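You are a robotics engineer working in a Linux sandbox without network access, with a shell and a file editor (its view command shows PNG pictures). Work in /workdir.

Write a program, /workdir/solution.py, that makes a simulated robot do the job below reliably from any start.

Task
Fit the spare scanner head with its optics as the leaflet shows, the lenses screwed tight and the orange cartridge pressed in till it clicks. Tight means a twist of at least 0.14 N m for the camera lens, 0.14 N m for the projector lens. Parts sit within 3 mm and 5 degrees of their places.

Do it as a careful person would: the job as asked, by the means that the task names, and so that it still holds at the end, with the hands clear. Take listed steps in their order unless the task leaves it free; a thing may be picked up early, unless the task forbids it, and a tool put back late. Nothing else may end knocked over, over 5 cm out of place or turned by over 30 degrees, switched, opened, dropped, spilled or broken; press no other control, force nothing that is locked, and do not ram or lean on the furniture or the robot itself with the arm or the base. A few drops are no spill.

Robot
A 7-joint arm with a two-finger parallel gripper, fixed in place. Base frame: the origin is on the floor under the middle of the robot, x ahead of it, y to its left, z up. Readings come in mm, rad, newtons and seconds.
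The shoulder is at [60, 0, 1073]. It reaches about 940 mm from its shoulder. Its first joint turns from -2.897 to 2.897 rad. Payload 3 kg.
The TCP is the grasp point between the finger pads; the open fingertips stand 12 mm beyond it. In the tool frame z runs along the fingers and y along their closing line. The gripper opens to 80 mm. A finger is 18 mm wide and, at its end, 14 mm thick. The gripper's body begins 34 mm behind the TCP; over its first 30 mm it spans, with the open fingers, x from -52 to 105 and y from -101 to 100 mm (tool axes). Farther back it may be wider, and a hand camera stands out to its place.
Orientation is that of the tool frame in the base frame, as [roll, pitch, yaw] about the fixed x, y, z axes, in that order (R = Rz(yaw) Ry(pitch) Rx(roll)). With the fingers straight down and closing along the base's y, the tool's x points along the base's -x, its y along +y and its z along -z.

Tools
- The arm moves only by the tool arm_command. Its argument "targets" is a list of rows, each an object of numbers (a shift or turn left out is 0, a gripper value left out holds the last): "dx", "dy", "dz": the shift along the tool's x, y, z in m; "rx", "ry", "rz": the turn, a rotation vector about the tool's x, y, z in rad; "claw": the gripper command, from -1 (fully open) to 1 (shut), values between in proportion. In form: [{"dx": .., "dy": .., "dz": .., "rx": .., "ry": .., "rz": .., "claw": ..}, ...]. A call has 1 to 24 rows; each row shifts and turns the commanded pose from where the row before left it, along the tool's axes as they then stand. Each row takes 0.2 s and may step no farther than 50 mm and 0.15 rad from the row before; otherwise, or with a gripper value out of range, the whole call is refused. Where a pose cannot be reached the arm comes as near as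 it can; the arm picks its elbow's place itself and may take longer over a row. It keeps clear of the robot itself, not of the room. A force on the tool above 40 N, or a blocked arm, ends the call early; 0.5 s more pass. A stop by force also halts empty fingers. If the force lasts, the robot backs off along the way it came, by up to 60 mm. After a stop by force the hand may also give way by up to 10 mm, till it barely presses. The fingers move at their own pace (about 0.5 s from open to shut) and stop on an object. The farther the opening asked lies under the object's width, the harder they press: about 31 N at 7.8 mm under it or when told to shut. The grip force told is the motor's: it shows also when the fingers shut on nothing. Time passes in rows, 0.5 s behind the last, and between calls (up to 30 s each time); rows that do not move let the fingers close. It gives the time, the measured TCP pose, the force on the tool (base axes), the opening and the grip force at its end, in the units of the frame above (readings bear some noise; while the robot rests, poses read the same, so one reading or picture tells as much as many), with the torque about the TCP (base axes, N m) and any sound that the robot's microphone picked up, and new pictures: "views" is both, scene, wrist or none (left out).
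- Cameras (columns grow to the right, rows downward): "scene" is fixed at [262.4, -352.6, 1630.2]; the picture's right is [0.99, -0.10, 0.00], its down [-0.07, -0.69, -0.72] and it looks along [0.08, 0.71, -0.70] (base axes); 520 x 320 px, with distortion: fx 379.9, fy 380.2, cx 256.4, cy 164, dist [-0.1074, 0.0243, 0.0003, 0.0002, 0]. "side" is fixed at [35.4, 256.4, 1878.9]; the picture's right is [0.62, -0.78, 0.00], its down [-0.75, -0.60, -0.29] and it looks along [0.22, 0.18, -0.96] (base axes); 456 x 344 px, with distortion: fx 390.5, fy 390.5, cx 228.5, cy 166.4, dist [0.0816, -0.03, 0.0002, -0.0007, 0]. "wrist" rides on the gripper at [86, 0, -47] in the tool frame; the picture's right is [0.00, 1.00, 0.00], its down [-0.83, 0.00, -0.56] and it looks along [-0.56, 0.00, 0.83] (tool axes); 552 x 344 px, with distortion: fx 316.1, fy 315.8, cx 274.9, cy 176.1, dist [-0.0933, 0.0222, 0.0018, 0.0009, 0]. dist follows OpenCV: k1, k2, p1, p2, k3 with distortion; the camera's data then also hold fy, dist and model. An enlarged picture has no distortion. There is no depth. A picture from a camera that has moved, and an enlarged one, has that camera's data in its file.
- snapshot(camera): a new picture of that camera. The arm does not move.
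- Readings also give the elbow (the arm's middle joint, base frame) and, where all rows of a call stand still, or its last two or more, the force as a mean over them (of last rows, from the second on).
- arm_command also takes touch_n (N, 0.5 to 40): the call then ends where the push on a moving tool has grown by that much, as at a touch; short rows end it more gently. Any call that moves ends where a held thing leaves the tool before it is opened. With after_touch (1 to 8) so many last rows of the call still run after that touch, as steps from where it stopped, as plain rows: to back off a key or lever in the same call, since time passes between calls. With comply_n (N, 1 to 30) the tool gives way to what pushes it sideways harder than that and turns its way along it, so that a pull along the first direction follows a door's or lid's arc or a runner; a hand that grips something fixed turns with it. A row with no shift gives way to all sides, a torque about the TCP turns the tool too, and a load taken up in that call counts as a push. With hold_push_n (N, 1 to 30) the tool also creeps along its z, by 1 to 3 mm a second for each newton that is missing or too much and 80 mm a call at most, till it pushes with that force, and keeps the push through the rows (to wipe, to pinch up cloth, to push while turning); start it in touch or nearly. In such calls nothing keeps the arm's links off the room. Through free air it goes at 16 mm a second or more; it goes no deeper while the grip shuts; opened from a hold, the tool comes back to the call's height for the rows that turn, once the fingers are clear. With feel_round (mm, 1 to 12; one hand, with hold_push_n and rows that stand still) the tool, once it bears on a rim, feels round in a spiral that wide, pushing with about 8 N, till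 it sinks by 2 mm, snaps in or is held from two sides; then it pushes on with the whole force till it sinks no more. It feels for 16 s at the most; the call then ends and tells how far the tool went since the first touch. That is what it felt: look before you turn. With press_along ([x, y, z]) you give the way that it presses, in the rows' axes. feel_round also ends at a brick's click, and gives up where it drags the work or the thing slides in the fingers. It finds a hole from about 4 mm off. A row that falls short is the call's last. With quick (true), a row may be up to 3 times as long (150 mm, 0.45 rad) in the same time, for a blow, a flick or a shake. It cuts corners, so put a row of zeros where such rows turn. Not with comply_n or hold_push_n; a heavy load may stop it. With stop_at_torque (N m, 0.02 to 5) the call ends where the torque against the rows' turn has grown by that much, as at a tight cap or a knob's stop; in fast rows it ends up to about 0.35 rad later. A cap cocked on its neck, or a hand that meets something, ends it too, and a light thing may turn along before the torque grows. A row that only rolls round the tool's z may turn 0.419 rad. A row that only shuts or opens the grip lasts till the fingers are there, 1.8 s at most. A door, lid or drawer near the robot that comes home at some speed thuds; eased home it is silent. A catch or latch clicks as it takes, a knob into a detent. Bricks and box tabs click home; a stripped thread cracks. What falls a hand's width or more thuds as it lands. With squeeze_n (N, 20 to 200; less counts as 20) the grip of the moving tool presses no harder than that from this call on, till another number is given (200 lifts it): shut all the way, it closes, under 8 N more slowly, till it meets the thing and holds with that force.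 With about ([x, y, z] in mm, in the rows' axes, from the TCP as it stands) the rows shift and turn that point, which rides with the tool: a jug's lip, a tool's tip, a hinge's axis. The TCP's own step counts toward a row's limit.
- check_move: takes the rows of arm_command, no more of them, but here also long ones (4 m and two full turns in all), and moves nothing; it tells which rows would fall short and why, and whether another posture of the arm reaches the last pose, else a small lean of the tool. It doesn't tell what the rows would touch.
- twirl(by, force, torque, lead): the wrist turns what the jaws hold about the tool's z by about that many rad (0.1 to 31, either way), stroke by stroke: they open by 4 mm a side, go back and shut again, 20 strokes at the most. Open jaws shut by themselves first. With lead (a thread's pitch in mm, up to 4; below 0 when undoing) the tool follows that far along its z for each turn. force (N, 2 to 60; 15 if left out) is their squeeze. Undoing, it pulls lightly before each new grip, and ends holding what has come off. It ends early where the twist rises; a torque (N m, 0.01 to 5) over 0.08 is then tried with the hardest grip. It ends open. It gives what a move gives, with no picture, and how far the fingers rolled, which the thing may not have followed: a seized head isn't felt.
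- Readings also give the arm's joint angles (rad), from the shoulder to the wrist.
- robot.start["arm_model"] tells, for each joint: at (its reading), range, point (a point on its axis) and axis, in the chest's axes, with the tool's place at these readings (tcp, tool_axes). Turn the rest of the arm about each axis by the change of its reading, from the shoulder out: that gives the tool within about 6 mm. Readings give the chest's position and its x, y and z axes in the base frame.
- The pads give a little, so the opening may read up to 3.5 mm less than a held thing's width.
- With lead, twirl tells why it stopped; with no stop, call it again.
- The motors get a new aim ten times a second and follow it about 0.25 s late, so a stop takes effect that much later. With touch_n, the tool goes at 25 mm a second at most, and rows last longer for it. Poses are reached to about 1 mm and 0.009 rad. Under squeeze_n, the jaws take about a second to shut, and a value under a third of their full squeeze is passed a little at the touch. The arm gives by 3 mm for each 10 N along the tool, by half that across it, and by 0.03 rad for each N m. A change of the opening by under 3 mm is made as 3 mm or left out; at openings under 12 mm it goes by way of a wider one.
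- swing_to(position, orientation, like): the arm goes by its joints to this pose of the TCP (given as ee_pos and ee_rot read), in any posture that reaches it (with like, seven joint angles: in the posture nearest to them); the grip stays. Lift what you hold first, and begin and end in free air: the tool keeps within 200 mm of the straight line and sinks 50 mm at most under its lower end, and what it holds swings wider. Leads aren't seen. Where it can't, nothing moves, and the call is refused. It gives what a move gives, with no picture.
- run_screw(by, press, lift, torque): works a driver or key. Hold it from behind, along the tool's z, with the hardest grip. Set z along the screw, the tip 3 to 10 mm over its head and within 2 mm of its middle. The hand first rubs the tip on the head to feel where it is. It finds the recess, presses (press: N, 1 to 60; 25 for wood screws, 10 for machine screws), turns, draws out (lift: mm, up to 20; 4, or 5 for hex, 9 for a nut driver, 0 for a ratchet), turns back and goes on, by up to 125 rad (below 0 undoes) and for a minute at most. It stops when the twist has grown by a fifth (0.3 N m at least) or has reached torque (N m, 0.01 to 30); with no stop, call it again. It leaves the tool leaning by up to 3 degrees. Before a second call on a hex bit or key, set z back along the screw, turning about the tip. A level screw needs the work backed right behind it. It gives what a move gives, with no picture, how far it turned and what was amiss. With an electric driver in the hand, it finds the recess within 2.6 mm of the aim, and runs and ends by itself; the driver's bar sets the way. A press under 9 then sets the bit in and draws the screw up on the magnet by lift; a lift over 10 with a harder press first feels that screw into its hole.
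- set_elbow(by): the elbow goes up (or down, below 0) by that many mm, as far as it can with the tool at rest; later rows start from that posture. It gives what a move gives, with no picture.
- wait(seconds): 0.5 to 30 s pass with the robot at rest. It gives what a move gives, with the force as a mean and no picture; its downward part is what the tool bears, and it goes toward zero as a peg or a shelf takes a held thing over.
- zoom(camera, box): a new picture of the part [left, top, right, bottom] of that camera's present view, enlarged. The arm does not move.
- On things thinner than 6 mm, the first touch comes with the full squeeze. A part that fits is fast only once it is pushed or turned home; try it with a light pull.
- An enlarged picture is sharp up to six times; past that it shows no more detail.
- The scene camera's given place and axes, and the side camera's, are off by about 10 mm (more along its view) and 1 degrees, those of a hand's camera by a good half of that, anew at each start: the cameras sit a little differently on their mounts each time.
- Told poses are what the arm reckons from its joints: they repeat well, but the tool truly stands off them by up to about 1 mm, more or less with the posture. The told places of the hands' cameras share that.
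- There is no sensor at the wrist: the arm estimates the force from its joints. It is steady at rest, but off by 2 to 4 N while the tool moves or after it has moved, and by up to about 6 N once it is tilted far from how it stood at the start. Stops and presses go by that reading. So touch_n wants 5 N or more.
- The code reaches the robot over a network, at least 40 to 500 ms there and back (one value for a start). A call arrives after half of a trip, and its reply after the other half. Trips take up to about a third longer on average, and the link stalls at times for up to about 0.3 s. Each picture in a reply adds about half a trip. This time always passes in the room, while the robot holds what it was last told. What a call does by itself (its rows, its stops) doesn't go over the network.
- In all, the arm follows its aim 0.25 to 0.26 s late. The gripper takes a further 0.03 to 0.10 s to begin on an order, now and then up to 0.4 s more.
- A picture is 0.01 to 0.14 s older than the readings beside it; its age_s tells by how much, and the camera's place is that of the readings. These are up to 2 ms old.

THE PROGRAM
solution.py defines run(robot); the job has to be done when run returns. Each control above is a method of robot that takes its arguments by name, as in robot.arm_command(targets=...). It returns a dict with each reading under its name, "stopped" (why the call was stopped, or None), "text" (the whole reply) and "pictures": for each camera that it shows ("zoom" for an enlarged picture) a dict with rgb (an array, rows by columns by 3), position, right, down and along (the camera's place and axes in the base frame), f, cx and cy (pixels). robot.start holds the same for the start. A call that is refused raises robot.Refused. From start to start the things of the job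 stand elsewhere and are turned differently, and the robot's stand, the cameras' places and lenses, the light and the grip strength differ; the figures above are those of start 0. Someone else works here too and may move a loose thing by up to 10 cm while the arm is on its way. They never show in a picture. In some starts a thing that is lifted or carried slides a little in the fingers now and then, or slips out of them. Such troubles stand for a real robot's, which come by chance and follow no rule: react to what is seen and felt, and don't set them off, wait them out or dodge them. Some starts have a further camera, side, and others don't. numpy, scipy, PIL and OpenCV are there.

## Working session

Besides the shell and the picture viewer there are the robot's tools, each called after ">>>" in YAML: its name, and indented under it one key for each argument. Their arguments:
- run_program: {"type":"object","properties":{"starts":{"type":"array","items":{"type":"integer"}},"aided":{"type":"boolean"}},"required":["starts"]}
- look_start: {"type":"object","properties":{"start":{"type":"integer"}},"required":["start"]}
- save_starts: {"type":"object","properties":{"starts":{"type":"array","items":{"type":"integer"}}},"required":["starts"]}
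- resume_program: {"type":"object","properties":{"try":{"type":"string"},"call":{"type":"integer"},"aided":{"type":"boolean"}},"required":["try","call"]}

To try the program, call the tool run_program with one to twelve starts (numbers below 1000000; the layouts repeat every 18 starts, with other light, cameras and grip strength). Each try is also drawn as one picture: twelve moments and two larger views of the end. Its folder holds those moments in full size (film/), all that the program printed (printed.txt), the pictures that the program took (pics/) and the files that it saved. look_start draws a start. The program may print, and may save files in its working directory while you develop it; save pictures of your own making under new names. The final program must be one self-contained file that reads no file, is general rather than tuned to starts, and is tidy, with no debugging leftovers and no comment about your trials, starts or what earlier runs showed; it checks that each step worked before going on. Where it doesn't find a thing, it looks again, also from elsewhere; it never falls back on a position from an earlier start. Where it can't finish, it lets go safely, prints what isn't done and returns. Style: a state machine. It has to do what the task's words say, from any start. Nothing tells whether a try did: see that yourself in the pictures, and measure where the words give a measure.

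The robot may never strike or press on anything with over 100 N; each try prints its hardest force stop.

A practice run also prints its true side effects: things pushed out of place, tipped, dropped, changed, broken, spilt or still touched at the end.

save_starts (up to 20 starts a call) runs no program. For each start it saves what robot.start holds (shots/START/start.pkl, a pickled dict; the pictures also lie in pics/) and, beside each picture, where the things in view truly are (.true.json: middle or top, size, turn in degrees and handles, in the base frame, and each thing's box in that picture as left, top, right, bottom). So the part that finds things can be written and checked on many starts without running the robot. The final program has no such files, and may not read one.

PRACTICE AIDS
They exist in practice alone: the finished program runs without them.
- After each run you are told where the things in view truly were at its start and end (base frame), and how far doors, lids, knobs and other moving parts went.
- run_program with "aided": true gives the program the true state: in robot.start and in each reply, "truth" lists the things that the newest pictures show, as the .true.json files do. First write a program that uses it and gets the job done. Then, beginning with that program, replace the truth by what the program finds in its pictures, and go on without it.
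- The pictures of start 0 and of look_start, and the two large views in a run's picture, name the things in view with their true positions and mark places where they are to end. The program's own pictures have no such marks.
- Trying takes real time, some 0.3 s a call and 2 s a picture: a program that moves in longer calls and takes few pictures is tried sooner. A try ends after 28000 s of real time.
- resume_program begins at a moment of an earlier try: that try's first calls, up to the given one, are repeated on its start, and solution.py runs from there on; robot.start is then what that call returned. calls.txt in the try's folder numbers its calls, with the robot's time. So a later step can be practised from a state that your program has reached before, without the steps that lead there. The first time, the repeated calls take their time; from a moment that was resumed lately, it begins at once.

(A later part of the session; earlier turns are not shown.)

```bash
cd /workdir && ls && wc -l src/*.py && cat build.sh && cat src/a_base.py
```

```text
__pycache__
build.sh
cal1.npy
col.pkl
e1.py
e10.py
e11.py
e12.py
e13.py
e14.py
e15.py
e16.py
e17.py
e2.py
e3.py
e4.py
e5.py
e6.py
e7.py
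e8.py
e9.py
ed.py
final.py
fk.py
geo.py
keep.py
last.sh
mont.py
off.py
p0.txt
p1.txt
p2.txt
pics
plan_test.py
prof
runs
sab.sh
shots
slides.py
solution.py
src
src_v1
src_v2
src_v3
src_v4
src_v5
src_v6
start0
t1.py
t10.py
t11.py
t12.py
t13.py
t14.py
t15.py
t16.py
t17.py
t18.py
t19.py
t2.py
t20.py
t21.py
t22.py
t23.py
t24.py
t25.py
t26.py
t27.py
t28.py
t29.py
t3.py
t4.py
t5.py
t6.py
t7.py
t8.py
t9.py
tr.py
tv1.py
tv2.py
u1.py
u10.py
u11.py
u12.py
u2.py
u3.py
u4.py
u5.py
u6.py
u7.py
u8.py
u9.py
v
xlib.py
  234 src/a_base.py
  349 src/b_vision.py
  241 src/c_arm.py
  270 src/d_plan.py
   73 src/dev.py
  436 src/e_job.py
   24 src/x1.py
   35 src/x2.py
   46 src/x3.py
   29 src/x4.py
   20 src/x5.py
 1757 total
#!/bin/bash
cd /workdir; cat src/a_base.py src/b_vision.py src/c_arm.py src/d_plan.py src/e_job.py > final.py
if [ "$1" = final ]; then cp final.py solution.py; else cat final.py src/dev.py > solution.py; fi
python3 -m py_compile solution.py && wc -l solution.py
"""Fit the spare scanner head: filters, lenses, guard, hoods and drying cartridge.

Lengths are in mm and angles in rad. Places are kept in the bench frame: its origin is on
the table under the middle of the head, x points to the wall, y to the left and z up.
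A tool pose is [x, y, z, yaw, pitch, roll]; with all angles zero the fingers point down and
the hand camera is on the robot's side, and a positive pitch raises that camera.
"""
from contextlib import suppress
from dataclasses import dataclass
from functools import cached_property
from itertools import combinations, islice, product

import cv2
import numpy as np
from numpy.linalg import inv, norm
from scipy.ndimage import gaussian_filter1d, map_coordinates
from scipy.optimize import least_squares
from scipy.spatial.transform import Rotation


class Setback(Exception):
    """A step did not go as it should; the program takes stock and tries again."""


# ---------------------------------------------------------------- geometry

UP, YAW, PITCH = np.eye(6)[2:5]


def frame(position=(0, 0, 0), turn=(0, 0, 0)):
    matrix = np.eye(4)
    matrix[:3, :3] = Rotation.from_rotvec(turn).as_matrix()
    matrix[:3, 3] = position
    return matrix


def apply(matrix, points):
    return np.asarray(points, float) @ matrix[:3, :3].T + matrix[:3, 3]


def nudged(matrix, change):
    """The frame shifted by change[:3] and turned about its own origin by change[3:6]."""
    result = frame(matrix[:3, 3] + change[:3], change[3:6])
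    result[:3, :3] = result[:3, :3] @ matrix[:3, :3]
    return result


def tool_frame(pose):
    matrix = frame(pose[:3])
    matrix[:3, :3] = Rotation.from_euler("ZYX", [pose[3], np.pi + pose[4], pose[5]]).as_matrix()
    return matrix


def tool_pose(matrix, near_yaw):
    yaw, pitch, roll = Rotation.from_matrix(np.diag([-1., 1, -1]) @ matrix[:3, :3]).as_euler("ZYX")
    return np.r_[matrix[:3, 3], near_yaw + wrap(-yaw - near_yaw), pitch, roll]


def wrap(angle):
    return (angle + np.pi) % (2 * np.pi) - np.pi


def heading(vector):
    return np.arctan2(vector[1], vector[0])


def between(start, goal, step, turn):
    """Evenly spaced poses after start, up to goal."""
    change = goal - start
    angle = np.hypot(change[4], abs(change[3]) + abs(change[5]))
    count = max(1, int(np.ceil(max(norm(change[:3]) / step, angle / turn))))
    return [start + change * (k + 1) / count for k in range(count)]


@dataclass
class Solid:
    """A box or, with two half sizes (radius and half height), a cylinder."""
    place: np.ndarray
    half: tuple

    def distance(self, points):
        local = np.abs((points - self.place[:3, 3]) @ self.place[:3, :3])
        if len(self.half) == 2:
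            local = np.stack([np.hypot(local[..., 0], local[..., 1]), local[..., 2]], -1)
        outside = local - self.half
        return norm(np.maximum(outside, 0), axis=-1) + np.minimum(outside.max(-1), 0)

    def skin(self, spacing=12):
        """Points spread over the surface."""
        half = self.half if len(self.half) == 3 else (self.half[0], *self.half)
        grid = np.array(list(product(*(np.linspace(-h, h, int(2 * h / spacing) + 2) for h in half))))
        points = grid[np.isclose(np.abs(grid), half).any(1)]
        if len(self.half) == 2:
            points[:, :2] /= np.maximum(norm(points[:, :2], axis=1, keepdims=True) / half[0], 1)
        return apply(self.place, points)


def box(x, y, z):
    spans = np.array([x, y, z], float)
    return Solid(frame(spans.mean(1)), tuple(np.ptp(spans, axis=1) / 2))


# ---------------------------------------------------------------- the things of the job

@dataclass(frozen=True)
class Round:
    """A cone, a hole through one, or a flat disc, about the z axis of a part."""
    low: float
    low_radius: float
    high: float
    high_radius: float
    hole: bool = False
    offset: float = 0.


@dataclass(frozen=True)
class Kind:
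    name: str
    colour: str
    body: tuple         # Rounds, with heights from the middle of the part
    marks: tuple        # Rounds that are looked for besides
    radius: float
    height: float
    width: float = 0.   # between the pads
    tips: float = 0.    # height of the fingertips over the underside, in the grip
    seat: float = 0.    # height of the underside once the part is set in
    entry: float = 0.   # how far above that it can catch on a rim
    rim: float = 0.     # the opening at which the fingertips bear on its top edge
    slant: float = 0.   # by how much its axis rises when it lies on its side


BARREL = (Round(-25, 23, 5, 23), Round(5, 19, 23.5, 19))
FILTER = Kind("filter", "blue", (Round(-9, 12.5, 9, 12.5),), (), 12.5, 18, 25, 10, 55, 8, 19)
CAMERA = Kind("camera lens", "dark", BARREL, (Round(25, 15.7, 25, 15.7, True),),
              23, 50, 38, 32.5, 58, 5, 32)
PROJECTOR = Kind("projector lens", "grey", BARREL, (Round(25, 15, 25, 15), Round(-25, 17.3, -25, 17.3)),
                 23, 50, 38, 32.5, 58, 5, 32)
HOOD = Kind("hood", "dark", (Round(-14, 23.5, 14, 27),), (), 27, 28, 53, 14, 85, 20, 44, 0.125)
CARTRIDGE = Kind("cartridge", "orange", (Round(-19, 10, 7, 10), Round(7, 12, 19, 12)), (),
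                 12, 38, 24, 26, 55, 12, 0, 0.08)
GUARD = Kind("guard", "yellow", (), tuple(Round(-12, radius, -4, radius, radius < 25, offset)
                                          for offset in (-90, 0, 90) for radius in (24, 29.5)),
             29.5, 24, 12, 15, 55, 50)
GUARD_RING = Kind("guard ring", "yellow", (), GUARD.marks[2:4], 29.5, 24)
MOUNT = Kind("mount", "bright", (), (Round(0, 17, 0, 17), Round(0, 13, 0, 13, True)), 17, 0)
LENSES = (CAMERA, PROJECTOR)

USUAL_TABLE_HEIGHT = 740
TABLE_HALF, HEAD_HALF = (200, 545), (45, 160)
HEAD_HEIGHT, MOUNT_HEIGHT, MOUNT_PITCH = 55, 62, 90
MOUNTS_Y, PORT_Y = (115, 25, -65), -130
TAB_OFFSET, TAB_LENGTH = 45, 24
THREAD, THREAD_DEPTH = 3 * 2 * np.pi, 3
HEAD_EDGE = np.array(       # points along its foot and across its ends, each with the way outward
    [[-HEAD_HALF[0], y, 0, -1, 0, 0] for y in range(-140, 141, 7)]
    + [[x, side * HEAD_HALF[1], HEAD_HEIGHT, 0, side, 0] for x in range(-36, 10, 3) for side in (-1, 1)])
FURNITURE = (
    box((-45, 45), (-160, 160), (0, HEAD_HEIGHT)),                      # head
    *(Solid(frame((0, y, 59)), (17, 4)) for y in MOUNTS_Y),
    Solid(frame((0, PORT_Y, 61)), (16, 6)),
    box((85, 200), (-223, 223), (0, 70)),                               # shelf
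    Solid(frame((143, 0, 215), (0, 0.34, 0)), (15, 213, 160)),          # leaflet
    box((200, 600), (-900, 900), (0, 900)),                             # wall
)


@dataclass(eq=False)
class Part:
    kind: Kind
    place: np.ndarray       # origin in its middle, z along its axis
    support: float = 1.     # share of its outline that lies on edges in the picture

    @property
    def middle(self):
        return self.place[:3, 3]

    @property
    def axis(self):
        return self.place[:3, 2]

    @property
    def upright(self):
        return self.axis[2] > 0.7

    @property
    def on_side(self):
        return abs(self.axis[2]) <= 0.7

    @property
    def looks(self):
        """The colour and the Rounds to find it by. Silver hardly shows, so dark glass serves if it can."""
        if self.kind is PROJECTOR and self.upright:
            return "dark", self.kind.marks[:1]
        return self.kind.colour, self.kind.body + self.kind.marks

    def solids(self):
        if self.kind is GUARD:
            return [Solid(self.place @ frame((0, 0, -8)), (30, 120, 4)),
                    Solid(self.place, (6, 56, 12))]
        return [Solid(self.place @ frame((0, 0, (piece.low + piece.high) / 2)),
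                      (piece.high_radius, (piece.high - piece.low) / 2)) for piece in self.kind.body]

    def skin(self):
        return np.vstack([solid.skin(8) for solid in self.solids()])

    def seen_from(self, matrix):
        return Part(self.kind, matrix @ self.place)

    def matches(self, other):
        """Whether the other is this very part, but for errors of measuring. A filter's ends are alike."""
        along = self.axis @ other.axis
        return (other.kind is self.kind and norm(self.middle - other.middle) < 8
                and (abs(along) if self.kind is FILTER else along) > 0.7)

    def settled(self):
        """How the part comes to rest when it is let go on the table."""
        kind, (x, y, _) = self.kind, self.middle
        if self.on_side:
            return lying(kind, x, y, yaw=heading(self.axis))
        return standing(kind, x, y, yaw=heading(self.place[:, 0])) if self.upright else upended(kind, x, y)


def standing(kind, x=0., y=0., floor=0., yaw=0.):
    return Part(kind, frame((x, y, floor + kind.height / 2), (0, 0, yaw)))


def upended(kind, x=0., y=0., floor=0.):
    return Part(kind, frame((x, y, floor + kind.height / 2), (np.pi, 0, 0)))


def lying(kind, x=0., y=0., floor=0., yaw=0.):
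    """The part on its side, its top end toward yaw."""
    height = floor + kind.body[0].low_radius - kind.body[0].low * kind.slant
    return Part(kind, frame((x, y, height), (0, 0, yaw)) @ frame(turn=(0, np.pi / 2 - kind.slant, 0)))
```

```bash
cd /workdir && cat src/b_vision.py
```

```text
# ---------------------------------------------------------------- vision

class View:
    """A picture, balanced to the white of the room, and its camera's frame."""

    def __init__(self, picture, camera, cover=()):
        self.camera = camera
        self.focal = np.array([picture["f"], picture.get("fy", picture["f"])])
        self.centre = np.array([picture["cx"], picture["cy"]])
        self.dist = np.array(picture.get("dist", np.zeros(5)), float)
        rgb = picture["rgb"].astype(np.float32) + 1
        pixels = rgb.reshape(-1, 3)[::7]
        grey = pixels[pixels.min(1) > 0.72 * pixels.max(1)]
        white = np.median(grey[grey[:, 1] >= np.percentile(grey[:, 1], 60)], axis=0)
        self.rgb = rgb / white
        self.screens = []       # solids that may hide what is looked for
        self.free = np.zeros(rgb.shape[:2], np.uint8)
        self.free[2:-2, 2:-2] = 1
        for points in cover:
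            cv2.fillConvexPoly(self.free, cv2.convexHull(self.project(points).astype(np.int32)), 0)

    @property
    def eye(self):
        return self.camera[:3, 3]

    def project(self, points):
        local = (points - self.eye) @ self.camera[:3, :3]
        flat = np.clip(local[..., :2] / np.maximum(local[..., 2:], 1), -2, 2)
        square = (flat * flat).sum(-1, keepdims=True)
        k1, k2, p1, p2, k3 = self.dist
        skew = np.array([p2, p1])
        gain = 1 + square * (k1 + square * (k2 + square * k3)) + 2 * (flat @ skew)[..., None]
        return (flat * gain + square * skew) * self.focal + self.centre

    def on_plane(self, pixels, height):
        """Where the rays through these pixels meet a level plane."""
        flat = (np.reshape(pixels, (-1, 1, 2)) - self.centre) / self.focal
        flat = cv2.undistortPoints(flat, np.eye(3), self.dist)[:, 0]
        rays = np.c_[flat, np.ones(len(flat))] @ self.camera[:3, :3].T
        return self.eye + rays * ((height - self.eye[2]) / np.minimum(rays[:, 2:], -0.01))

    @cached_property
    def shades(self):
        """For each colour, an image that is high on things of that colour."""
        red, green, blue = cv2.split(self.rgb)
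        light = (red + green + blue) / 3
        return {"blue": blue - (red + green) / 2, "yellow": (red + green) / 2 - blue,
                "orange": red - (green + blue) / 2, "bright": light, "grey": light, "dark": -light}

    @cached_property
    def slopes(self):
        smooth = {name: cv2.GaussianBlur(shade, (0, 0), 1.2) for name, shade in self.shades.items()}
        return {name: np.stack(np.gradient(shade)[::-1], -1) for name, shade in smooth.items()}

    @cached_property
    def masks(self):
        red, green, blue = cv2.split(cv2.GaussianBlur(self.rgb, (0, 0), 1))
        warm = (blue < 0.55 * red) & (red > 0.2)
        pale = (np.ptp([red, green, blue], axis=0) < 0.15 * green) & (green > 0.25)
        pale = cv2.erode(pale.astype(np.uint8), np.ones((9, 9), np.uint8)) > 0
        return {"blue": (blue > 1.5 * np.maximum(red, green)) & (blue > 0.3),
                "yellow": warm & (green > 0.68 * red), "orange": warm & (green <= 0.68 * red),
                "green": (green > 1.15 * red) & (blue > 1.05 * red) & (green > 0.95 * blue),
                "pale": pale, "grey": pale & (norm(self.slopes["grey"], axis=-1) > FAINTEST_EDGE / 2),
                "bright": green > 0.45, "dark": green < 0.45}

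    def read(self, image, pixels):
        """The image at the nearest pixels."""
        columns, rows = np.moveaxis(np.rint(pixels).astype(int), -1, 0)
        return image[np.clip(rows, 0, len(image) - 1), np.clip(columns, 0, image.shape[1] - 1)]

    def edges(self, colour, pixels, normals, span):
        """Along each normal: how far off the colour ends, and how sharply."""
        steps = np.arange(-span - 2, span + 2.1, 0.5)
        spots = pixels[:, None] + steps[:, None] * normals[:, None]
        values = map_coordinates(self.shades[colour], [spots[..., 1], spots[..., 0]],
                                 order=1, mode="nearest")
        fall = contrast(colour, -2 * gaussian_filter1d(values, 1.4, axis=1, order=1))
        peak = (fall[:, 1:-1] >= fall[:, :-2]) & (fall[:, 1:-1] > fall[:, 2:])
        best = (peak * fall[:, 1:-1] * np.exp(-(steps[1:-1] / span) ** 2)).argmax(1)
        rows = np.arange(len(pixels))
        before, top, after = (fall[rows, best + k] for k in range(3))
        shift = np.clip((after - before) / (2 * (2 * top - before - after) + 1e-9), -1, 1)
        return steps[best + 1] + shift / 2, top * peak[rows, best]


ANGLES = np.linspace(0, 2 * np.pi, 40, endpoint=False)
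CIRCLE = np.stack([np.cos(ANGLES), np.sin(ANGLES), 0 * ANGLES], 1)
TANGENTS = np.cross([0, 0, 1], CIRCLE)
FAINTEST_EDGE = 0.025


def contrast(colour, fall):
    """A grey thing may be lighter or darker than what lies behind it."""
    return np.abs(fall) if colour == "grey" else fall


def round_outline(piece, eye):
    """Points and tangents on the silhouette of a Round, and its two end circles."""
    low = CIRCLE * piece.low_radius + [0, piece.offset, piece.low]
    high = CIRCLE * piece.high_radius + [0, piece.offset, piece.high]
    if piece.low == piece.high:
        return high, TANGENTS, high
    facing = (np.cross(TANGENTS, high - low) * (eye - low)).sum(1)
    front = (facing > 0) != piece.hole
    on_low, on_high = front != (eye[2] < piece.low), front != (eye[2] > piece.high)
    points, tangents = [low[on_low], high[on_high]], [TANGENTS[on_low], TANGENTS[on_high]]
    if not piece.hole:
        count = int(abs(piece.high - piece.low) / 3)
        for k in np.flatnonzero(front != np.roll(front, 1)):
            share = facing[k] / (facing[k] - facing[k - 1])
            start, end = (ring[k] + share * (ring[k - 1] - ring[k]) for ring in (low, high))
            points.append(np.linspace(start, end, count + 2)[1:-1])
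            tangents.append(np.tile((end - start) / norm(end - start), (count, 1)))
    return np.vstack(points), np.vstack(tangents), np.vstack([low, high])


def outline(view, part):
    """The part's outline in this view: its own points, their pixels and outward normals."""
    eye = apply(inv(part.place), view.eye)
    rounds = [piece for piece in part.looks[1]
              if piece.low != piece.high or (eye[2] - piece.low) * piece.low >= 0]
    pieces = [round_outline(piece, eye) for piece in rounds]
    hulls = [cv2.convexHull(view.project(apply(part.place, ends)).astype(np.float32))
             for _, _, ends in pieces]
    found = [(np.empty((0, 3)), np.empty((0, 2)), np.empty((0, 2)))]
    for piece, (points, tangents, _), hull in zip(rounds, pieces, hulls):
        pixels = view.project(apply(part.place, points))
        along = view.project(apply(part.place, points + 0.1 * tangents)) - pixels
        normals = along[:, ::-1] * [1, -1] / (norm(along, axis=1, keepdims=True) + 1e-9)
        outward = ((pixels - hull.mean((0, 1))) * normals).sum(1) > 0
        normals[outward == piece.hole] *= -1
        shown = np.ones(len(points), bool)
        if piece in part.kind.body and len(part.kind.body) == 2:
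            other = hulls[hull is hulls[0]]
            shown = np.array([cv2.pointPolygonTest(other, tuple(p), True) < -1 for p in pixels])
        elif part.kind.colour == "yellow" and not piece.hole:
            shown = np.abs(points[:, 0]) > 14
        if view.screens:
            shown &= in_sight(view.eye, apply(part.place, points), view.screens, -0.3)
        found.append((points[shown], pixels[shown], normals[shown]))
    return [np.vstack(column) for column in zip(*found)]


def best_shift(view, colour, pixels, normals, reach):
    """The shift in the picture at which an outline lies best on edges, and its score."""
    shifts = np.array(list(product(range(-reach, reach + 1), repeat=2)))
    spots = pixels + shifts[:, None]
    fall = -(view.read(view.slopes[colour], spots) * normals).sum(-1) * view.read(view.free, spots)
    scores = np.tanh(contrast(colour, fall) / (2 * FAINTEST_EDGE)).sum(1) / max(len(pixels), 1)
    return shifts[scores.argmax()], scores.max()


def slid(view, part, reach):
    """The part moved on its level to where its outline matches best within reach pixels."""
    _, pixels, normals = outline(view, part)
    shift, score = best_shift(view, part.looks[0], pixels, normals, reach)
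    place = part.place.copy()
    place[:3, 3] = view.on_plane(view.project(part.middle) + shift, part.middle[2])[0]
    return Part(part.kind, place, score)


def sightings(view, part, span):
    """The edges found near the outline: the part's points, the edge pixels, their normals."""
    points, pixels, normals = outline(view, part)
    offsets, strength = view.edges(part.looks[0], pixels, normals, span)
    good = (strength > FAINTEST_EDGE) & (view.read(view.free, pixels) > 0)
    return points[good], (pixels + offsets[:, None] * normals)[good], normals[good]


def fitted(view, part):
    """The part shifted and turned on the table till it lies on the edges. A lying lens may nod."""
    nod = 0.1 * (part.on_side and part.kind in LENSES)
    spread = np.diag([20., 20, 0, nod, nod, 0.3])
    if part.kind is not GUARD:
        spread[3:, 3:] -= np.outer(part.axis, part.axis) @ spread[3:, 3:]
    change = np.zeros(7)        # the seventh value swells the outline, as blur does

    def moved(values):
        return Part(part.kind, nudged(part.place, spread @ values[:6]))

    def misses(values):
        pixels = view.project(apply(moved(values).place, points))
        return ((pixels - found) * normals).sum(1) + 0.4 * values[6]

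    for span in (5, 3, 2):
        pixels = outline(view, moved(change))[1]
        points, found, normals = sightings(view, moved(change), span)
        for _ in range(3):
            miss = misses(change)
            slope = np.stack([misses(change + step) - miss for step in np.eye(7) * 1e-3], 1) * 1e3
            weighted = slope.T / (1 + (miss / (0.3 * span)) ** 2)
            change -= np.linalg.solve(weighted @ slope + np.eye(7), weighted @ miss + change)
    result = moved(change)
    tolerance = 0.7 + 0.4 * view.focal[0] / norm(result.middle - view.eye)
    in_view = max(view.read(view.free, pixels).sum(), min(0.5 * len(pixels), 45), 12)
    faint = part.looks[0] == "grey" or (part.kind is FILTER and part.on_side)
    result.support = min((np.abs(misses(change)) < tolerance).sum() / in_view * (1.25 if faint else 1), 1)
    return result


def candidates(view, shapes, allowed):
    """Places that allowed() accepts where the view shows one of these shapes, the clearest first."""
    colour, rounds = shapes[0].looks
    height, width = view.free.shape
    grid = np.array(list(product(range(6, width, 12), range(6, height, 12))))
    reach = 9 if shapes[0].on_side or rounds[0].low_radius < 16 else 31
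    reach += 12 * (colour == "grey")
    near = cv2.dilate(view.masks[colour] * view.free, np.ones((reach, reach), np.uint8))
    grid = grid[view.read(near, grid) > 0]
    if not len(grid):
        return []
    spots = view.on_plane(grid, apply(shapes[0].place, [0, 0, np.mean([piece.high for piece in rounds])])[2])
    guesses = [slid(view, shape.seen_from(frame((x, y, 0))), 7)
               for x, y, _ in spots[allowed(spots)] for shape in shapes]
    tried, found = [], []
    for guess in sorted(guesses, key=lambda part: -part.support):
        if guess.support > 0.3 and not any(
                norm(guess.middle - other.middle) < 10 and guess.axis @ other.axis > 0.5
                for other in tried):
            tried.append(guess)
            found.append(fitted(view, slid(view, guess, 3)))
    return distinct([part for part in found if part.support > 0.65 and looks_right(view, part)])


def looks_right(view, part):
    """Whether what lies inside the outline has the colour of the part."""
    def on_circle(image, radius, height):
        return view.read(image, view.project(apply(part.place, CIRCLE * radius + [0, 0, height])))

    light = view.shades["bright"]
    if part.kind is PROJECTOR and not part.upright:
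        return (part.support > 0.8 and on_circle(view.masks["grey"], 18, -15).mean() > 0.35
                and np.mean([on_circle(view.masks["pale"], 21, height) for height in (-22, -10, 2)]) > 0.9)
    if part.kind is PROJECTOR:
        return (part.support > 0.88 and np.median(on_circle(light, 21, -10)) > 0.37
                and np.percentile(on_circle(light, 10, 25), 80) < 0.72 * np.median(on_circle(light, 17.5, 24))
                and abs(np.median(on_circle(view.shades["blue"], 10, 25)) - 0.07) < 0.14)
    if part.kind is MOUNT and on_circle(view.masks["green"], 29, -7).mean() < 0.4:
        return False
    radius, height = {FILTER: (11, 5), CAMERA: (21, -10), HOOD: (24.5, 7), CARTRIDGE: (5, 0),
                      GUARD_RING: (27, -4), MOUNT: (15, 0)}[part.kind]
    return on_circle(view.masks[part.kind.colour], radius, height).mean() > 0.6


def distinct(parts):
    """The best supported of those parts that claim the same place."""
    kept = []
    for part in sorted(parts, key=lambda part: -part.support):
        if all(norm((part.middle - other.middle)[:2]) > 0.7 * (part.kind.radius + other.kind.radius)
               for other in kept):
            kept.append(part)
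    return kept


def row_of_three(rings):
    """The middle and the heading of three rings in a row at the mounts' pitch, or None."""
    for first, last in combinations([ring.middle for ring in rings], 2):
        middle = (first + last) / 2
        if (abs(norm(last - first) / (2 * MOUNT_PITCH) - 1) < 0.04
                and any(norm(ring.middle - middle) < 6 for ring in rings)):
            return middle, heading(last - first)
    return None


def green_blocks(view):
    """Middle and long-axis heading of each green patch that has the size of the head."""
    mask = cv2.morphologyEx(view.masks["green"].astype(np.uint8), cv2.MORPH_OPEN, np.ones((3, 3)))
    for contour in cv2.findContours(mask, cv2.RETR_EXTERNAL, cv2.CHAIN_APPROX_NONE)[0]:
        points = view.on_plane(contour, USUAL_TABLE_HEIGHT + 35)[:, :2].astype(np.float32)
        middle, (length, width), angle = cv2.minAreaRect(points)
        if length < width:
            length, width, angle = width, length, angle + 90
        if 250 < length < 450 and 70 < width < 190 and 300 < norm(middle) < 900:
            yield abs(length - 335), np.array(middle), np.radians(angle)


def head_outline(view):
    """How far out the head's edge seems to lie at each point of HEAD_EDGE; nan where it does not show."""
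    pixels = view.project(HEAD_EDGE[:, :3])
    outward = view.project(HEAD_EDGE[:, :3] + HEAD_EDGE[:, 3:]) - pixels
    scale = norm(outward, axis=1)
    offsets, strength = view.edges("dark", pixels, outward / scale[:, None], 12)
    shown = (strength > 2 * FAINTEST_EDGE) & (view.read(view.free, pixels) > 0)
    return np.where(shown, offsets / scale, np.nan)


def head_motion(growth):
    """The motion of the head that changes its outline by so much; none if it is slight or unclear."""
    shown = ~np.isnan(growth)
    points, outward = HEAD_EDGE[shown, :3], HEAD_EDGE[shown, 3:]
    slope = np.c_[outward[:, :2], np.cross(points, outward)[:, 2] / HEAD_HALF[1]]
    fit = least_squares(lambda values: np.r_[slope @ values - growth[shown], 0.03 * values], np.zeros(3),
                        loss="soft_l1", f_scale=0.3)
    x, y, turn = fit.x * (norm(fit.x) > 1.3 and (np.abs(fit.fun) < 0.7).sum() > len(HEAD_EDGE) / 2)
    return frame((x, y, 0), (0, 0, turn / HEAD_HALF[1]))


def distance_to(solids, points):
    return np.min([solid.distance(points) for solid in solids], axis=0)


def in_sight(eye, points, solids, margin=2.):
    """Which of the points no solid hides from the eye."""
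    rays = points + np.linspace(0, 1, 30)[:, None, None] ** 2 * (eye - points)
    return distance_to(solids, rays).min(0) > margin


def positions(kind, floor):
    """The ways in which a part can rest: upright, on its side and upside down."""
    count = 12 if kind.radius < 15 else 20
    return ([standing(kind, floor=floor)],
            [lying(kind, floor=floor, yaw=2 * np.pi * k / count) for k in range(count)],
            [upended(kind, floor=floor)])[:2 if kind is FILTER else 3]


def parts_in(view, kinds, fixtures, upset=()):
    """The loose parts of these kinds that the view shows.

    Those of the upset kinds are looked for in every position, and on top of the head too.
    """
    def open_table(points):
        return (np.abs(points[:, :2]) < TABLE_HALF).all(1) & in_sight(view.eye, points, fixtures)

    def close_by(points):
        return open_table(points) & (norm(points - view.eye, axis=1) < 420)

    def on_head(points):
        return close_by(points) & (np.abs(points[:, :2]) < HEAD_HALF).all(1)

    found = []
    for kind in kinds:
        if kind is GUARD:
            row = row_of_three(candidates(view, [standing(GUARD_RING)], open_table))
            if row:
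                found.append(fitted(view, standing(GUARD, *row[0][:2], yaw=row[1] % np.pi - np.pi / 2)))
            continue
        usual = 2 if kind is CARTRIDGE else 1
        searches = [(shapes, close_by) for shapes in positions(kind, 0)[usual:]]
        searches += [(shapes, on_head) for shapes in positions(kind, HEAD_HEIGHT)]
        for shapes in positions(kind, 0)[:usual]:
            found += candidates(view, shapes, open_table)
        for shapes, allowed in searches * (kind in upset):
            found += [Part(kind, part.place, part.support - 0.05) for part in candidates(view, shapes, allowed)
                      if view.read(view.free, outline(view, part)[1]).mean() > 0.95
                      and distance_to(fixtures, part.skin()).min() > -4]
    return distinct([part for part in found if part.support > 0.65 and open_table(part.middle[None])[0]])
```

```bash
cd /workdir && cat src/c_arm.py src/d_plan.py
```

```text
# ---------------------------------------------------------------- the arm

FULLY_OPEN, EMPTY = 80, 0.8
FREE_STEP, CARRYING_STEP = 45, 22
TOUCH = 8
UPPER_ARM, FOREARM, FOREARM_DIP, WRIST_BACK, WRIST_SIDE = 326.6, 392.8, 0.21, 207, 88
WRIST_RADIUS, ELBOW_SWING = 76, 85
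HAND_BODY = np.vstack([solid.skin(14) for solid in (
    box((-19, 19), (-101, 101), (-100, -34)),
    box((-26, 26), (-70, 70), (-100, -55)),
    box((-32, 32), (-45, 45), (-110, -75)),
    Solid(frame((0, 0, -180)), (46, 70)),
    box((-33, 33), (-90, -40), (-210, -120)),
    box((72, 108), (-16, 16), (-78, -37)),       # camera
    box((-52, 72), (-12, 12), (-85, -40)))])


def fingers(opening):
    """Points on each of the two fingers, in the tool frame."""
    finger = np.array([[x * (9 + 1.5 * up), opening / 2 + y * (14 + 12 * up), 12 - 46 * up]
                       for x, y, up in product((-1, 0, 1), (0, 0.5, 1), np.linspace(0, 1, 8))])
    return finger, finger * [1, -1, 1]


def hand(opening):
    return np.vstack([HAND_BODY, *fingers(opening)])


def camera_frame(picture):
    matrix = frame(picture["position"])
    matrix[:3, :3] = np.array([picture["right"], picture["down"], picture["along"]]).T
    return matrix


def backed(pose, distance):
    """The pose drawn back along the fingers."""
    return np.r_[apply(tool_frame(pose), [0, 0, -distance]), pose[3:]]


def claw(opening):
    return float(np.clip(1 - 2 * opening / FULLY_OPEN, -1, 1))


@dataclass
class Posture:
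    """How the arm stands with its elbow up."""
    wrist: np.ndarray
    forearm: np.ndarray     # directions
    fingers: np.ndarray
    bend: float             # of the wrist, in the plane of the arm and across it
    across: float

    def housing(self):
        """The middles of balls that hold the wrist; a nearly straight wrist may be rolled any way."""
        hinges = np.cross(self.forearm, [self.fingers])
        if norm(hinges) < 0.35 or self.bend < 0:
            level = np.cross(self.forearm, [0, 0, 1])
            hinges = CIRCLE[::5, :2] @ [level, np.cross(self.forearm, level)]
        hinges /= norm(hinges, axis=1, keepdims=True)
        return self.wrist + np.vstack([[0, 0, 0], 90 * hinges, 60 * hinges - 110 * self.forearm])


class Arm:
    """Moves and looks in the bench frame, and keeps track of the commanded pose."""

    def __init__(self, robot):
        self.robot = robot
        self.reply = robot.start
        self.sounds = ""
        self.bench = np.eye(4)
        self.aim = tool_pose(self.tool, 0)
        self.mount = inv(self.tool) @ camera_frame(robot.start["pictures"]["wrist"])
        self.shoulder = np.add(robot.start["chest position"], robot.start["arm_model"]["point"][1])

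    @property
    def tool(self):
        turn = Rotation.from_euler("xyz", self.reply["ee_rot"]).as_rotvec()
        return inv(self.bench) @ frame(self.reply["ee_pos"], turn)

    @property
    def pose(self):
        return tool_pose(self.tool, self.aim[3])

    @property
    def width(self):
        return self.reply["width"]

    @property
    def force(self):
        return self.reply["ft_force"] @ self.bench[:3, :3]

    @property
    def twist(self):
        return self.reply["ft_torque"][2]

    def shift_bench(self, change):
        """Let the bench frame be this frame from now on."""
        self.bench = self.bench @ change
        self.shoulder = apply(inv(change), self.shoulder)
        self.aim = tool_pose(inv(change) @ tool_frame(self.aim), self.aim[3] - heading(change[:, 0]))

    def bearing(self, point):
        return heading(point[:3] - self.shoulder)

    def posture(self, pose):
        tool = tool_frame(pose)
        wrist = behind = apply(tool, [0, 0, -WRIST_BACK])
        for _ in range(3):
            reach = wrist - self.shoulder
            plane = frame(turn=(0, 0, heading(reach)))[:3, :3]
            ahead, across, up = tool[:3, 2] @ plane
            cosine = (reach @ reach + FOREARM ** 2 - UPPER_ARM ** 2) / (2 * norm(reach) * FOREARM)
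            slope = np.arcsin(reach[2] / norm(reach)) - np.arccos(min(cosine, 1)) - FOREARM_DIP
            bend = wrap(slope - np.arctan2(up, ahead))
            slope += max(0.2 - bend, 0)
            forearm = plane @ [np.cos(slope), 0, np.sin(slope)]
            inward = tool[:3, 2] * (forearm @ tool[:3, 2]) - forearm
            wrist = behind + WRIST_SIDE * inward / norm(inward)
        return Posture(wrist, forearm, tool[:3, 2], bend, across)

    def reaches(self, pose, ease=0.):
        """Whether the arm takes this pose, with ease (rad) to spare in its wrist."""
        arm = self.posture(pose)
        last_joint = self.bearing(pose) - pose[3]
        last_joint -= wrap(heading(apply(inv(tool_frame(pose)), arm.wrist)) + last_joint)
        return (norm(arm.wrist - self.shoulder) < UPPER_ARM + FOREARM - 4 - 60 * max(ease, 0)
                and (arm.bend > 0.12 + ease / 2 or (abs(arm.across) < 0.08 and arm.bend > ease - 0.4))
                and abs(last_joint + 0.785) < 2.78 - ease)

    def rows(self, poses):
        frames = [tool_frame(pose) for pose in (self.aim, *poses)]
        steps = [inv(before) @ after for before, after in zip(frames, frames[1:])]
        return [dict(zip(("dx", "dy", "dz", "rx", "ry", "rz"),
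                         [*(step[:3, 3] / 1000).tolist(),
                          *Rotation.from_matrix(step[:3, :3]).as_rotvec().tolist()]))
                for step in steps]

    def can_follow(self, poses):
        """Whether the robot itself finds this path within reach."""
        path = [pose for start, goal in zip((self.aim, *poses), poses)
                for pose in between(start, goal, 400, 0.9)]
        try:
            return "fall short" not in self.robot.check_move(targets=self.rows(path))["text"]
        except self.robot.Refused:
            return False

    def command(self, rows, goal, **options):
        """Run the rows, which lead to goal. Tells whether they ran to their end."""
        self.reply = self.robot.arm_command(targets=rows, **options)
        self.sounds += str(self.reply.get("heard", ""))
        self.aim = np.array(goal, float)
        miss = self.pose - self.aim
        yielded = self.reply["stopped"] or "hold_push_n" in options or norm(miss[:3]) > 3.5
        self.aim += miss * (1 if yielded else 0.3)
        return not self.reply["stopped"]

    def advance(self, goal, step=FREE_STEP, opening=None, **options):
        """Go straight to goal. Tells whether nothing stopped the arm."""
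        poses = between(self.aim, np.asarray(goal, float), step, 0.14)
        while poses:
            rows = self.rows(poses[:24])
            if opening is not None:
                rows[0]["claw"] = claw(opening)
            if not self.command(rows, poses[:24][-1], **options):
                return False
            poses = poses[24:]
        return True

    def move(self, goal, **options):
        if not self.advance(goal, **options):
            raise Setback(f"the arm was stopped: {self.reply['stopped']}")

    def sweep(self, goal, **options):
        """Move through free air, raising the elbow again whenever turning has swung it aside."""
        for pose in between(self.aim, np.asarray(goal, float), np.inf, 1):
            self.move(pose, **options)
            plane = frame(self.shoulder, (0, 0, self.bearing(self.posture(pose).wrist)))
            if abs(apply(inv(self.bench @ plane), self.reply["elbow"])[1]) > ELBOW_SWING:
                self.reply = self.robot.set_elbow(by=300)

    def feel(self, goal, near=0., step=4):
        """Go toward goal till something is in the way. Tells whether the hand came near enough.

        The force reading can feign a light touch, so an early stop is tried again more firmly.
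        """
        return any(self.advance(goal, step, touch_n=force) or norm((self.pose - goal)[:3]) < near
                   for force in (TOUCH, TOUCH + 5))

    def push(self, force, rows, **options):
        self.command([{}] * rows, self.aim, hold_push_n=force, **options)

    def roll(self, angle, step, **options):
        """Turn the hand clockwise about its own axis. Tells whether nothing stopped it."""
        count = max(1, int(np.ceil(abs(angle) / step)))
        return self.command([{"rz": angle / count}] * count, self.aim - angle * YAW, **options)

    def grip(self, opening):
        self.command([{"claw": claw(opening)}], self.aim)

    def look(self):
        """A picture from the hand camera, with the fingers masked."""
        self.command([{}], self.aim, views="wrist")
        cover = [apply(self.tool, finger * [1.15, 1, 1.1]) for finger in fingers(self.width - 2)]
        return View(self.reply["pictures"]["wrist"], self.tool @ self.mount, cover)

    def calibrate(self, shots):
        """From (view, tool frame) pairs of the mounts, correct the camera's place and the bench."""
        rings = [standing(MOUNT, 0, y, MOUNT_HEIGHT) for y in MOUNTS_Y]
        spread = np.r_[[6] * 3, [0.015] * 3, 20, 20, 0, 0, 0, 0.05, [0.1] * 3 * len(shots)]

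        def pose_cameras(values):
            change = values * spread
            for (view, tool), slack in zip(shots, change[12:].reshape(-1, 3)):
                view.camera = (frame(slack) @ inv(frame(change[6:9], change[9:12])) @ tool
                               @ nudged(self.mount, change))

        def misses(values):
            pose_cameras(values)
            return np.concatenate([values] + [((view.project(points) - found) * normals).sum(1)
                                              for view, points, found, normals in seen])

        values = np.zeros(len(spread))
        for reach, span in ((40, 3), (12, 3), (0, 3), (0, 2)):
            pose_cameras(values)
            seen = []
            for (view, _), ring in product(shots, rings):
                match = slid(view, ring, reach)
                points, found, normals = sightings(view, match, span)
                if match.support > 0.6 and len(points) > 50:
                    seen.append((view, apply(ring.place, points), found, normals))
            if len(seen) < (1 if reach else 1.5) * len(shots):
                raise Setback("the mounts were not seen clearly")
            fit = least_squares(misses, values, loss="soft_l1", f_scale=1.5)
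            values = fit.x
        if np.median(np.abs(fit.fun)) > 0.8:
            raise Setback("the pictures of the mounts do not agree")
        change = values * spread
        self.mount = nudged(self.mount, change)
        self.shift_bench(frame(change[6:9], change[9:12]))


# ---------------------------------------------------------------- planning

HOVER, CLOSE = 95, 36
LANES = (None, -20, -65, -110, -250)        # ways round the leaflet, by x; the last is over the floor
LEAN_TO_TURN, TURNS = -0.38, (1.42, 1.3, 1.15, 1.0)
HOOD_WALL, HOOD_FLARE = 6, 0.125
YAWS = np.arange(-34, 55) * 0.08
HALF_TURNS = np.arange(-2, 3) * np.pi


@dataclass
class Grasp:
    pose: np.ndarray
    width: float
    purpose: str            # "fit" the part, "turn" its top end upward, or only "shift" it
    spare: float = 16       # how much wider than the part the fingers come down
    skew: tuple = (0, 0)    # the yaw and roll by which the closing pads turn the part

    @property
    def opening(self):
        return min(self.width + self.spare, FULLY_OPEN)

    @property
    def square(self):
        """The pose that would take the part without turning it."""
        return self.pose - [0, 0, 0, self.skew[0], 0, self.skew[1]]

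    @property
    def misfit(self):
        """How far the closing line is off square, roughly as an angle."""
        return norm(tool_frame(self.pose)[:3, 1] - tool_frame(self.square)[:3, 1])

    def resembles(self, pose):
        return norm((self.pose - pose)[:3]) < 6 and norm((self.pose - pose)[3:]) < 0.35

    def hold(self, part, tool):
        """The part in the frame of the tool that has closed on it, midway between the pads."""
        miss = apply(inv(tool), self.pose[:3]) * [1, 0, 1]
        return part.seen_from(frame(miss) @ inv(tool_frame(self.square)))


def grip_at(point, tips, yaw, pitch=0., roll=0., width=0., short=0.):
    """The pose over point with the fingers' lowest corner at the height tips.

    A leaning hand may stay short of the point and hold the part with the ends of its pads.
    """
    drop = (12 + (width / 2 + 20) * abs(np.sin(roll))) * np.cos(pitch) + 9 * abs(np.sin(pitch))
    back = np.sign(pitch) * short * np.array([np.cos(yaw), np.sin(yaw)])
    return np.array([*(point[:2] + back), tips + drop, yaw, pitch, roll])


def guard_grasps(part):
    tips = part.middle[2] - GUARD.height / 2 + GUARD.tips
    tabs = apply(part.place, [[0, -TAB_OFFSET, 0], [0, TAB_OFFSET, 0]])
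    yaws = heading(part.place[:, 0]) + HALF_TURNS
    yield [Grasp(grip_at(tab, tips, yaw + np.pi / 2), GUARD.width, "fit")
           for tab, yaw in product(tabs, yaws)]
    for leans in ((0,), (-0.3, 0.3, 0.6)):
        yield [Grasp(grip_at(tab, tips, yaw, lean), TAB_LENGTH, "shift")
               for tab, yaw, lean in product(tabs, yaws, leans)]
    yield [Grasp(grip_at(tab, tips, yaw + np.pi / 2, lean), GUARD.width, "shift")
           for tab, yaw, lean in product(tabs, yaws, (-0.3, 0, 0.3))]


def standing_grasps(part):
    kind, foot = part.kind, part.kind.body[0]
    tips = part.middle[2] - kind.height / 2 + kind.tips
    width = kind.width if part.upright else foot.low_radius + foot.high_radius

    def around(leans, short=0, purpose="shift"):
        deeper = 5 * (kind in (FILTER, HOOD) and any(leans))
        return [Grasp(grip_at(part.middle, tips - deeper, yaw, lean, short=short), width, purpose, spare)
                for yaw, lean, spare in product(YAWS, leans, (16, 8))]

    yield around((0,), purpose="fit") if part.upright else around((LEAN_TO_TURN,), purpose="turn")
    yield from map(around, ((-0.2, 0.2), (-0.38, 0.4), (0.55, 0.7)))
    for roll in (HOOD_FLARE, 0.3, 0.45, 0.53) * (kind is HOOD and int(part.upright)):
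        yield [Grasp(grip_at(part.middle + side * 25 * np.array([-np.sin(yaw), np.cos(yaw), 0]),
                             tips - 7, yaw, lean, side * roll), HOOD_WALL, "shift",
                     skew=(0, side * (roll - HOOD_FLARE)))
               for yaw, lean, side in product(YAWS, (-0.38, -0.25, -0.12, 0, 0.3), (-1, 1))]
    for short in (3, 6, 8)[:2 + (kind is FILTER)]:
        yield around((0.55, 0.7, 0.82, 0.92, 1.0), short)


def lying_grasps(part):
    kind = part.kind
    yaws, width = heading(-part.axis) + HALF_TURNS, 2 * kind.radius
    ends = [part.middle + side * part.axis * (kind.height / 2 - 5) for side in (1, 0, -1)]

    def around(leans, skews, rolls, depth=10, short=(0, 0)):
        """Grasps across the part and by its two faces, with the fingertips this far under its axis."""
        tips = max(part.middle[2] - depth, 2.5)
        end_tips = part.middle[2] + 13 if kind is HOOD else tips    # the pads would slip into an open tube
        turns = list(product(yaws, leans, skews, rolls))
        across = [Grasp(grip_at(end, tips, yaw + skew, lean, roll, width, short[0]),
                        width, "shift", 16 + 20 * abs(skew), (skew, roll))
                  for end, (yaw, lean, skew, roll) in product(ends, turns)]
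        endwise = [Grasp(grip_at(part.middle, end_tips, yaw + np.pi / 2 + skew, lean, roll, kind.height, short[1]),
                         kind.height, "shift", 16 + 0.75 * width * abs(skew), (skew, roll))
                   for yaw, lean, skew, roll in turns]
        return across + endwise

    handle = part.middle + 4 * part.axis if kind in LENSES else ends[0]
    yield [Grasp(grip_at(handle, max(part.middle[2] - 10, 2.5), yaw, LEAN_TO_TURN), width, "turn")
           for yaw in yaws[::2]]
    yield around((0, -0.3, 0.3), (0,), (0, -0.15, 0.15))
    yield around((0, -0.38, 0.4), np.linspace(-0.5, 0.5, 5), (0, -0.15, 0.15))
    yield around((-0.4, 0.6, 0.8, 0.92), np.linspace(-0.5, 0.5, 5), (0, -0.25, 0.25), short=(0, 8))
    yield around((-0.22, -0.36, 0.9), np.linspace(-0.8, 0.8, 17), (0,), 4, (4, 8))


def grasp_choices(part):
    """Groups of grasps of the part, the most useful group first."""
    if part.kind is GUARD:
        return guard_grasps(part)
    return lying_grasps(part) if part.on_side else standing_grasps(part)


class Bench:
    """What stands where, and the ways for the hand among these things."""

    def __init__(self, arm):
        self.arm = arm
        self.loose, self.fitted = [], []
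        self.upset = set()      # the kinds of which a part may have fallen over

    def fixtures(self):
        return [*FURNITURE, *(solid for part in self.fitted for solid in part.solids())]

    def obstacles(self, but=None):
        return self.fixtures() + [solid for part in self.loose if part is not but
                                  for solid in part.solids()]

    def note(self, view, kinds):
        """Bring the loose parts up to date with this view."""
        found = parts_in(view, kinds, self.fixtures(), self.upset)
        for part in self.loose:
            plain = (view.read(view.free, view.project(part.skin())).all()
                     and in_sight(view.eye, part.skin()[::9] + [0, 0, 4], self.obstacles(part)).all())
            support = fitted(view, part).support
            if support > 0.5 or not plain:
                found.append(Part(part.kind, part.place, max(support - 0.1, 0.5)))
        self.loose = distinct(found)

    def clearance(self, poses, opening, held=None, but=None):
        """The least gap between the hand, with what it holds, and the things around."""
        shape = np.vstack([hand(opening), *([held.skin()] if held else [])])
        solids, least = self.obstacles(but), np.inf
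        for pose in poses:
            points, housing = apply(tool_frame(pose), shape), self.arm.posture(pose).housing()
            near = [solid for solid in solids if solid.distance(pose[:3]) < 150] + list(FURNITURE[-2:])
            least = min(least, distance_to(near, points).min(), 3 * points[:, 2].min() + 2,
                        min(distance_to(solids, housing).min(), housing[:, 2].min()) - WRIST_RADIUS)
            if least < 0:
                break
        return least

    def room_for(self, grasp, part, ease):
        """The clearance on the way into the grasp; none if the arm lacks that ease there."""
        way = [grasp.pose, backed(grasp.pose, 30), backed(grasp.pose, HOVER)]
        if all(self.arm.reaches(pose, ease) for pose in way[::2]):
            return self.clearance(way, grasp.opening, but=part)
        return 0

    def sight_of(self, part, pose):
        """The share of the part that nothing hides from the hand camera at this pose."""
        eye = (tool_frame(pose) @ self.arm.mount)[:3, 3]
        around = apply(part.place, CIRCLE[::8] * part.kind.radius / 2)
        return in_sight(eye, around, self.obstacles(part)).mean()

    def grasps(self, part):
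        """The grasps of the part that are in reach and leave room, the best first."""
        def best(rated, count):
            return [grasp for _, grasp in sorted(rated, key=lambda entry: -entry[0])[:count]]

        doubtful = []
        for group in grasp_choices(part):
            good = []
            for grasp in group:
                room = self.room_for(grasp, part, -0.6)
                handy = np.pi / 2 * (part.kind is GUARD and grasp.purpose == "fit")
                merit = (min(room, 9) + min(grasp.spare, 16) / 3 - abs(grasp.pose[3] - handy)
                         - 6 * grasp.misfit - 0.5 * grasp.pose[2]
                         - 2 * abs(self.arm.posture(grasp.pose).across))
                if room > 1:
                    merit += 5 * self.sight_of(part, backed(grasp.pose, CLOSE))
                if room >= 4 and self.room_for(grasp, part, 0):
                    good.append((merit, grasp))
                elif room > 1:
                    doubtful.append((merit, grasp))
            yield from best(good, 4)
        yield from best(doubtful, 30)

    def grasps_if_alone(self, part):
        """The best grasps that the part would have with no other loose part on the table."""
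        alone = Bench(self.arm)
        alone.fitted = self.fitted
        return list(islice(alone.grasps(part), 8))

    def hinders(self, part, grasp):
        points = np.vstack([apply(tool_frame(backed(grasp.pose, distance)), hand(grasp.opening))
                            for distance in (0, 30, HOVER)])
        housing = self.arm.posture(grasp.pose).housing()
        return min(distance_to(part.solids(), points).min(),
                   distance_to(part.solids(), housing).min() - WRIST_RADIUS) < 6

    def routes(self, goal, opening, held=None):
        """Clear ways from the arm's pose to goal, the lowest and shortest first.

        A held part is kept over the table if that can be done.
        """
        start = self.arm.aim
        at_ends = self.clearance([start, goal], opening, held)
        margins = sorted({min(margin, at_ends - 1) for margin in (14, 4)}, reverse=True)
        for margin, rise, lane in sorted(product(margins, (0, 20, 45, 80, 130), LANES),
                                         key=lambda choice: bool(held) and choice[2] == LANES[-1]):
            level = max(start[2], goal[2]) + rise
            way = [np.r_[pose[:2], level, pose[3:]] for pose in (start, goal)]
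            if lane is not None:
                way[1:1] = [np.r_[min(pose[0], lane), pose[1:]] for pose in way]
            way = [pose for before, pose in zip((start, *way), (*way, goal))
                   if np.abs(pose - before).max() > 1e-6]
            poses = [pose for before, after in zip((start, *way), way)
                     for pose in between(before, after, 25, 0.2)]
            if all(self.arm.reaches(pose, -0.6) for pose in poses[:-1]) and all(
                    self.clearance([pose], opening, held) >= margin for pose in poses):
                yield way

    def way_to(self, goal, opening, held=None, then=()):
        """A clear way to goal that the robot can follow, and on through then; or None."""
        for way in islice(self.routes(np.array(goal, float), opening, held), 2):
            if self.arm.can_follow([*way, *then]):
                return way
        return None

    def rests(self, held, grasp, shunned, wanted):
        """Poses that set the held part on free table, first those where it is easy to take.

        They keep it off the shunned solids and out of the way of the wanted grasps.
        """
        for turn in TURNS if grasp.purpose == "turn" else (0,):
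            low = np.r_[0, 0, 0, 0, grasp.square[4:]] + turn * PITCH
            low -= apply(tool_frame(low), held.skin())[:, 2].min() * UP
            if apply(tool_frame(low), hand(grasp.opening))[:, 2].min() > 3:
                break

        def cost(pose):
            """Near places are best, unless they are close to the table's edge or hard on the wrist."""
            way = pose - self.arm.aim
            return (norm(way[:2]) + 50 * abs(way[3]) + 3 * max(-90 - pose[0], 0)
                    + 1500 * max(abs(self.arm.posture(pose).across), 0.3))

        places = product(range(-150, 30, 30), range(-400, 401, 40), YAWS[2::4])
        poses = sorted((low + [x, y, 0, yaw, 0, 0] for x, y, yaw in places), key=cost)
        for (ease, choosy), pose in product(((0.2, True), (0.2, False), (-0.4, False)), poses):
            part = held.seen_from(tool_frame(pose)).settled()
            if (self.arm.reaches(pose, ease)
                    and (np.abs(part.skin()[:, :2]) < np.subtract(TABLE_HALF, 15)).all()
                    and distance_to(self.obstacles() + shunned, part.skin()).min() > 20
                    and self.clearance([pose, pose + 50 * UP], grasp.opening) > 7
                    and not any(self.hinders(part, other) for other in wanted)
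                    and (not choosy or self.easy_to_take(part))):
                yield pose, part

    def easy_to_take(self, part):
        return any(abs(grasp.pose[3]) < 2 and grasp.spare >= 16 and self.room_for(grasp, part, 0.3) > 7
                   for grasp in next(grasp_choices(part)))
```

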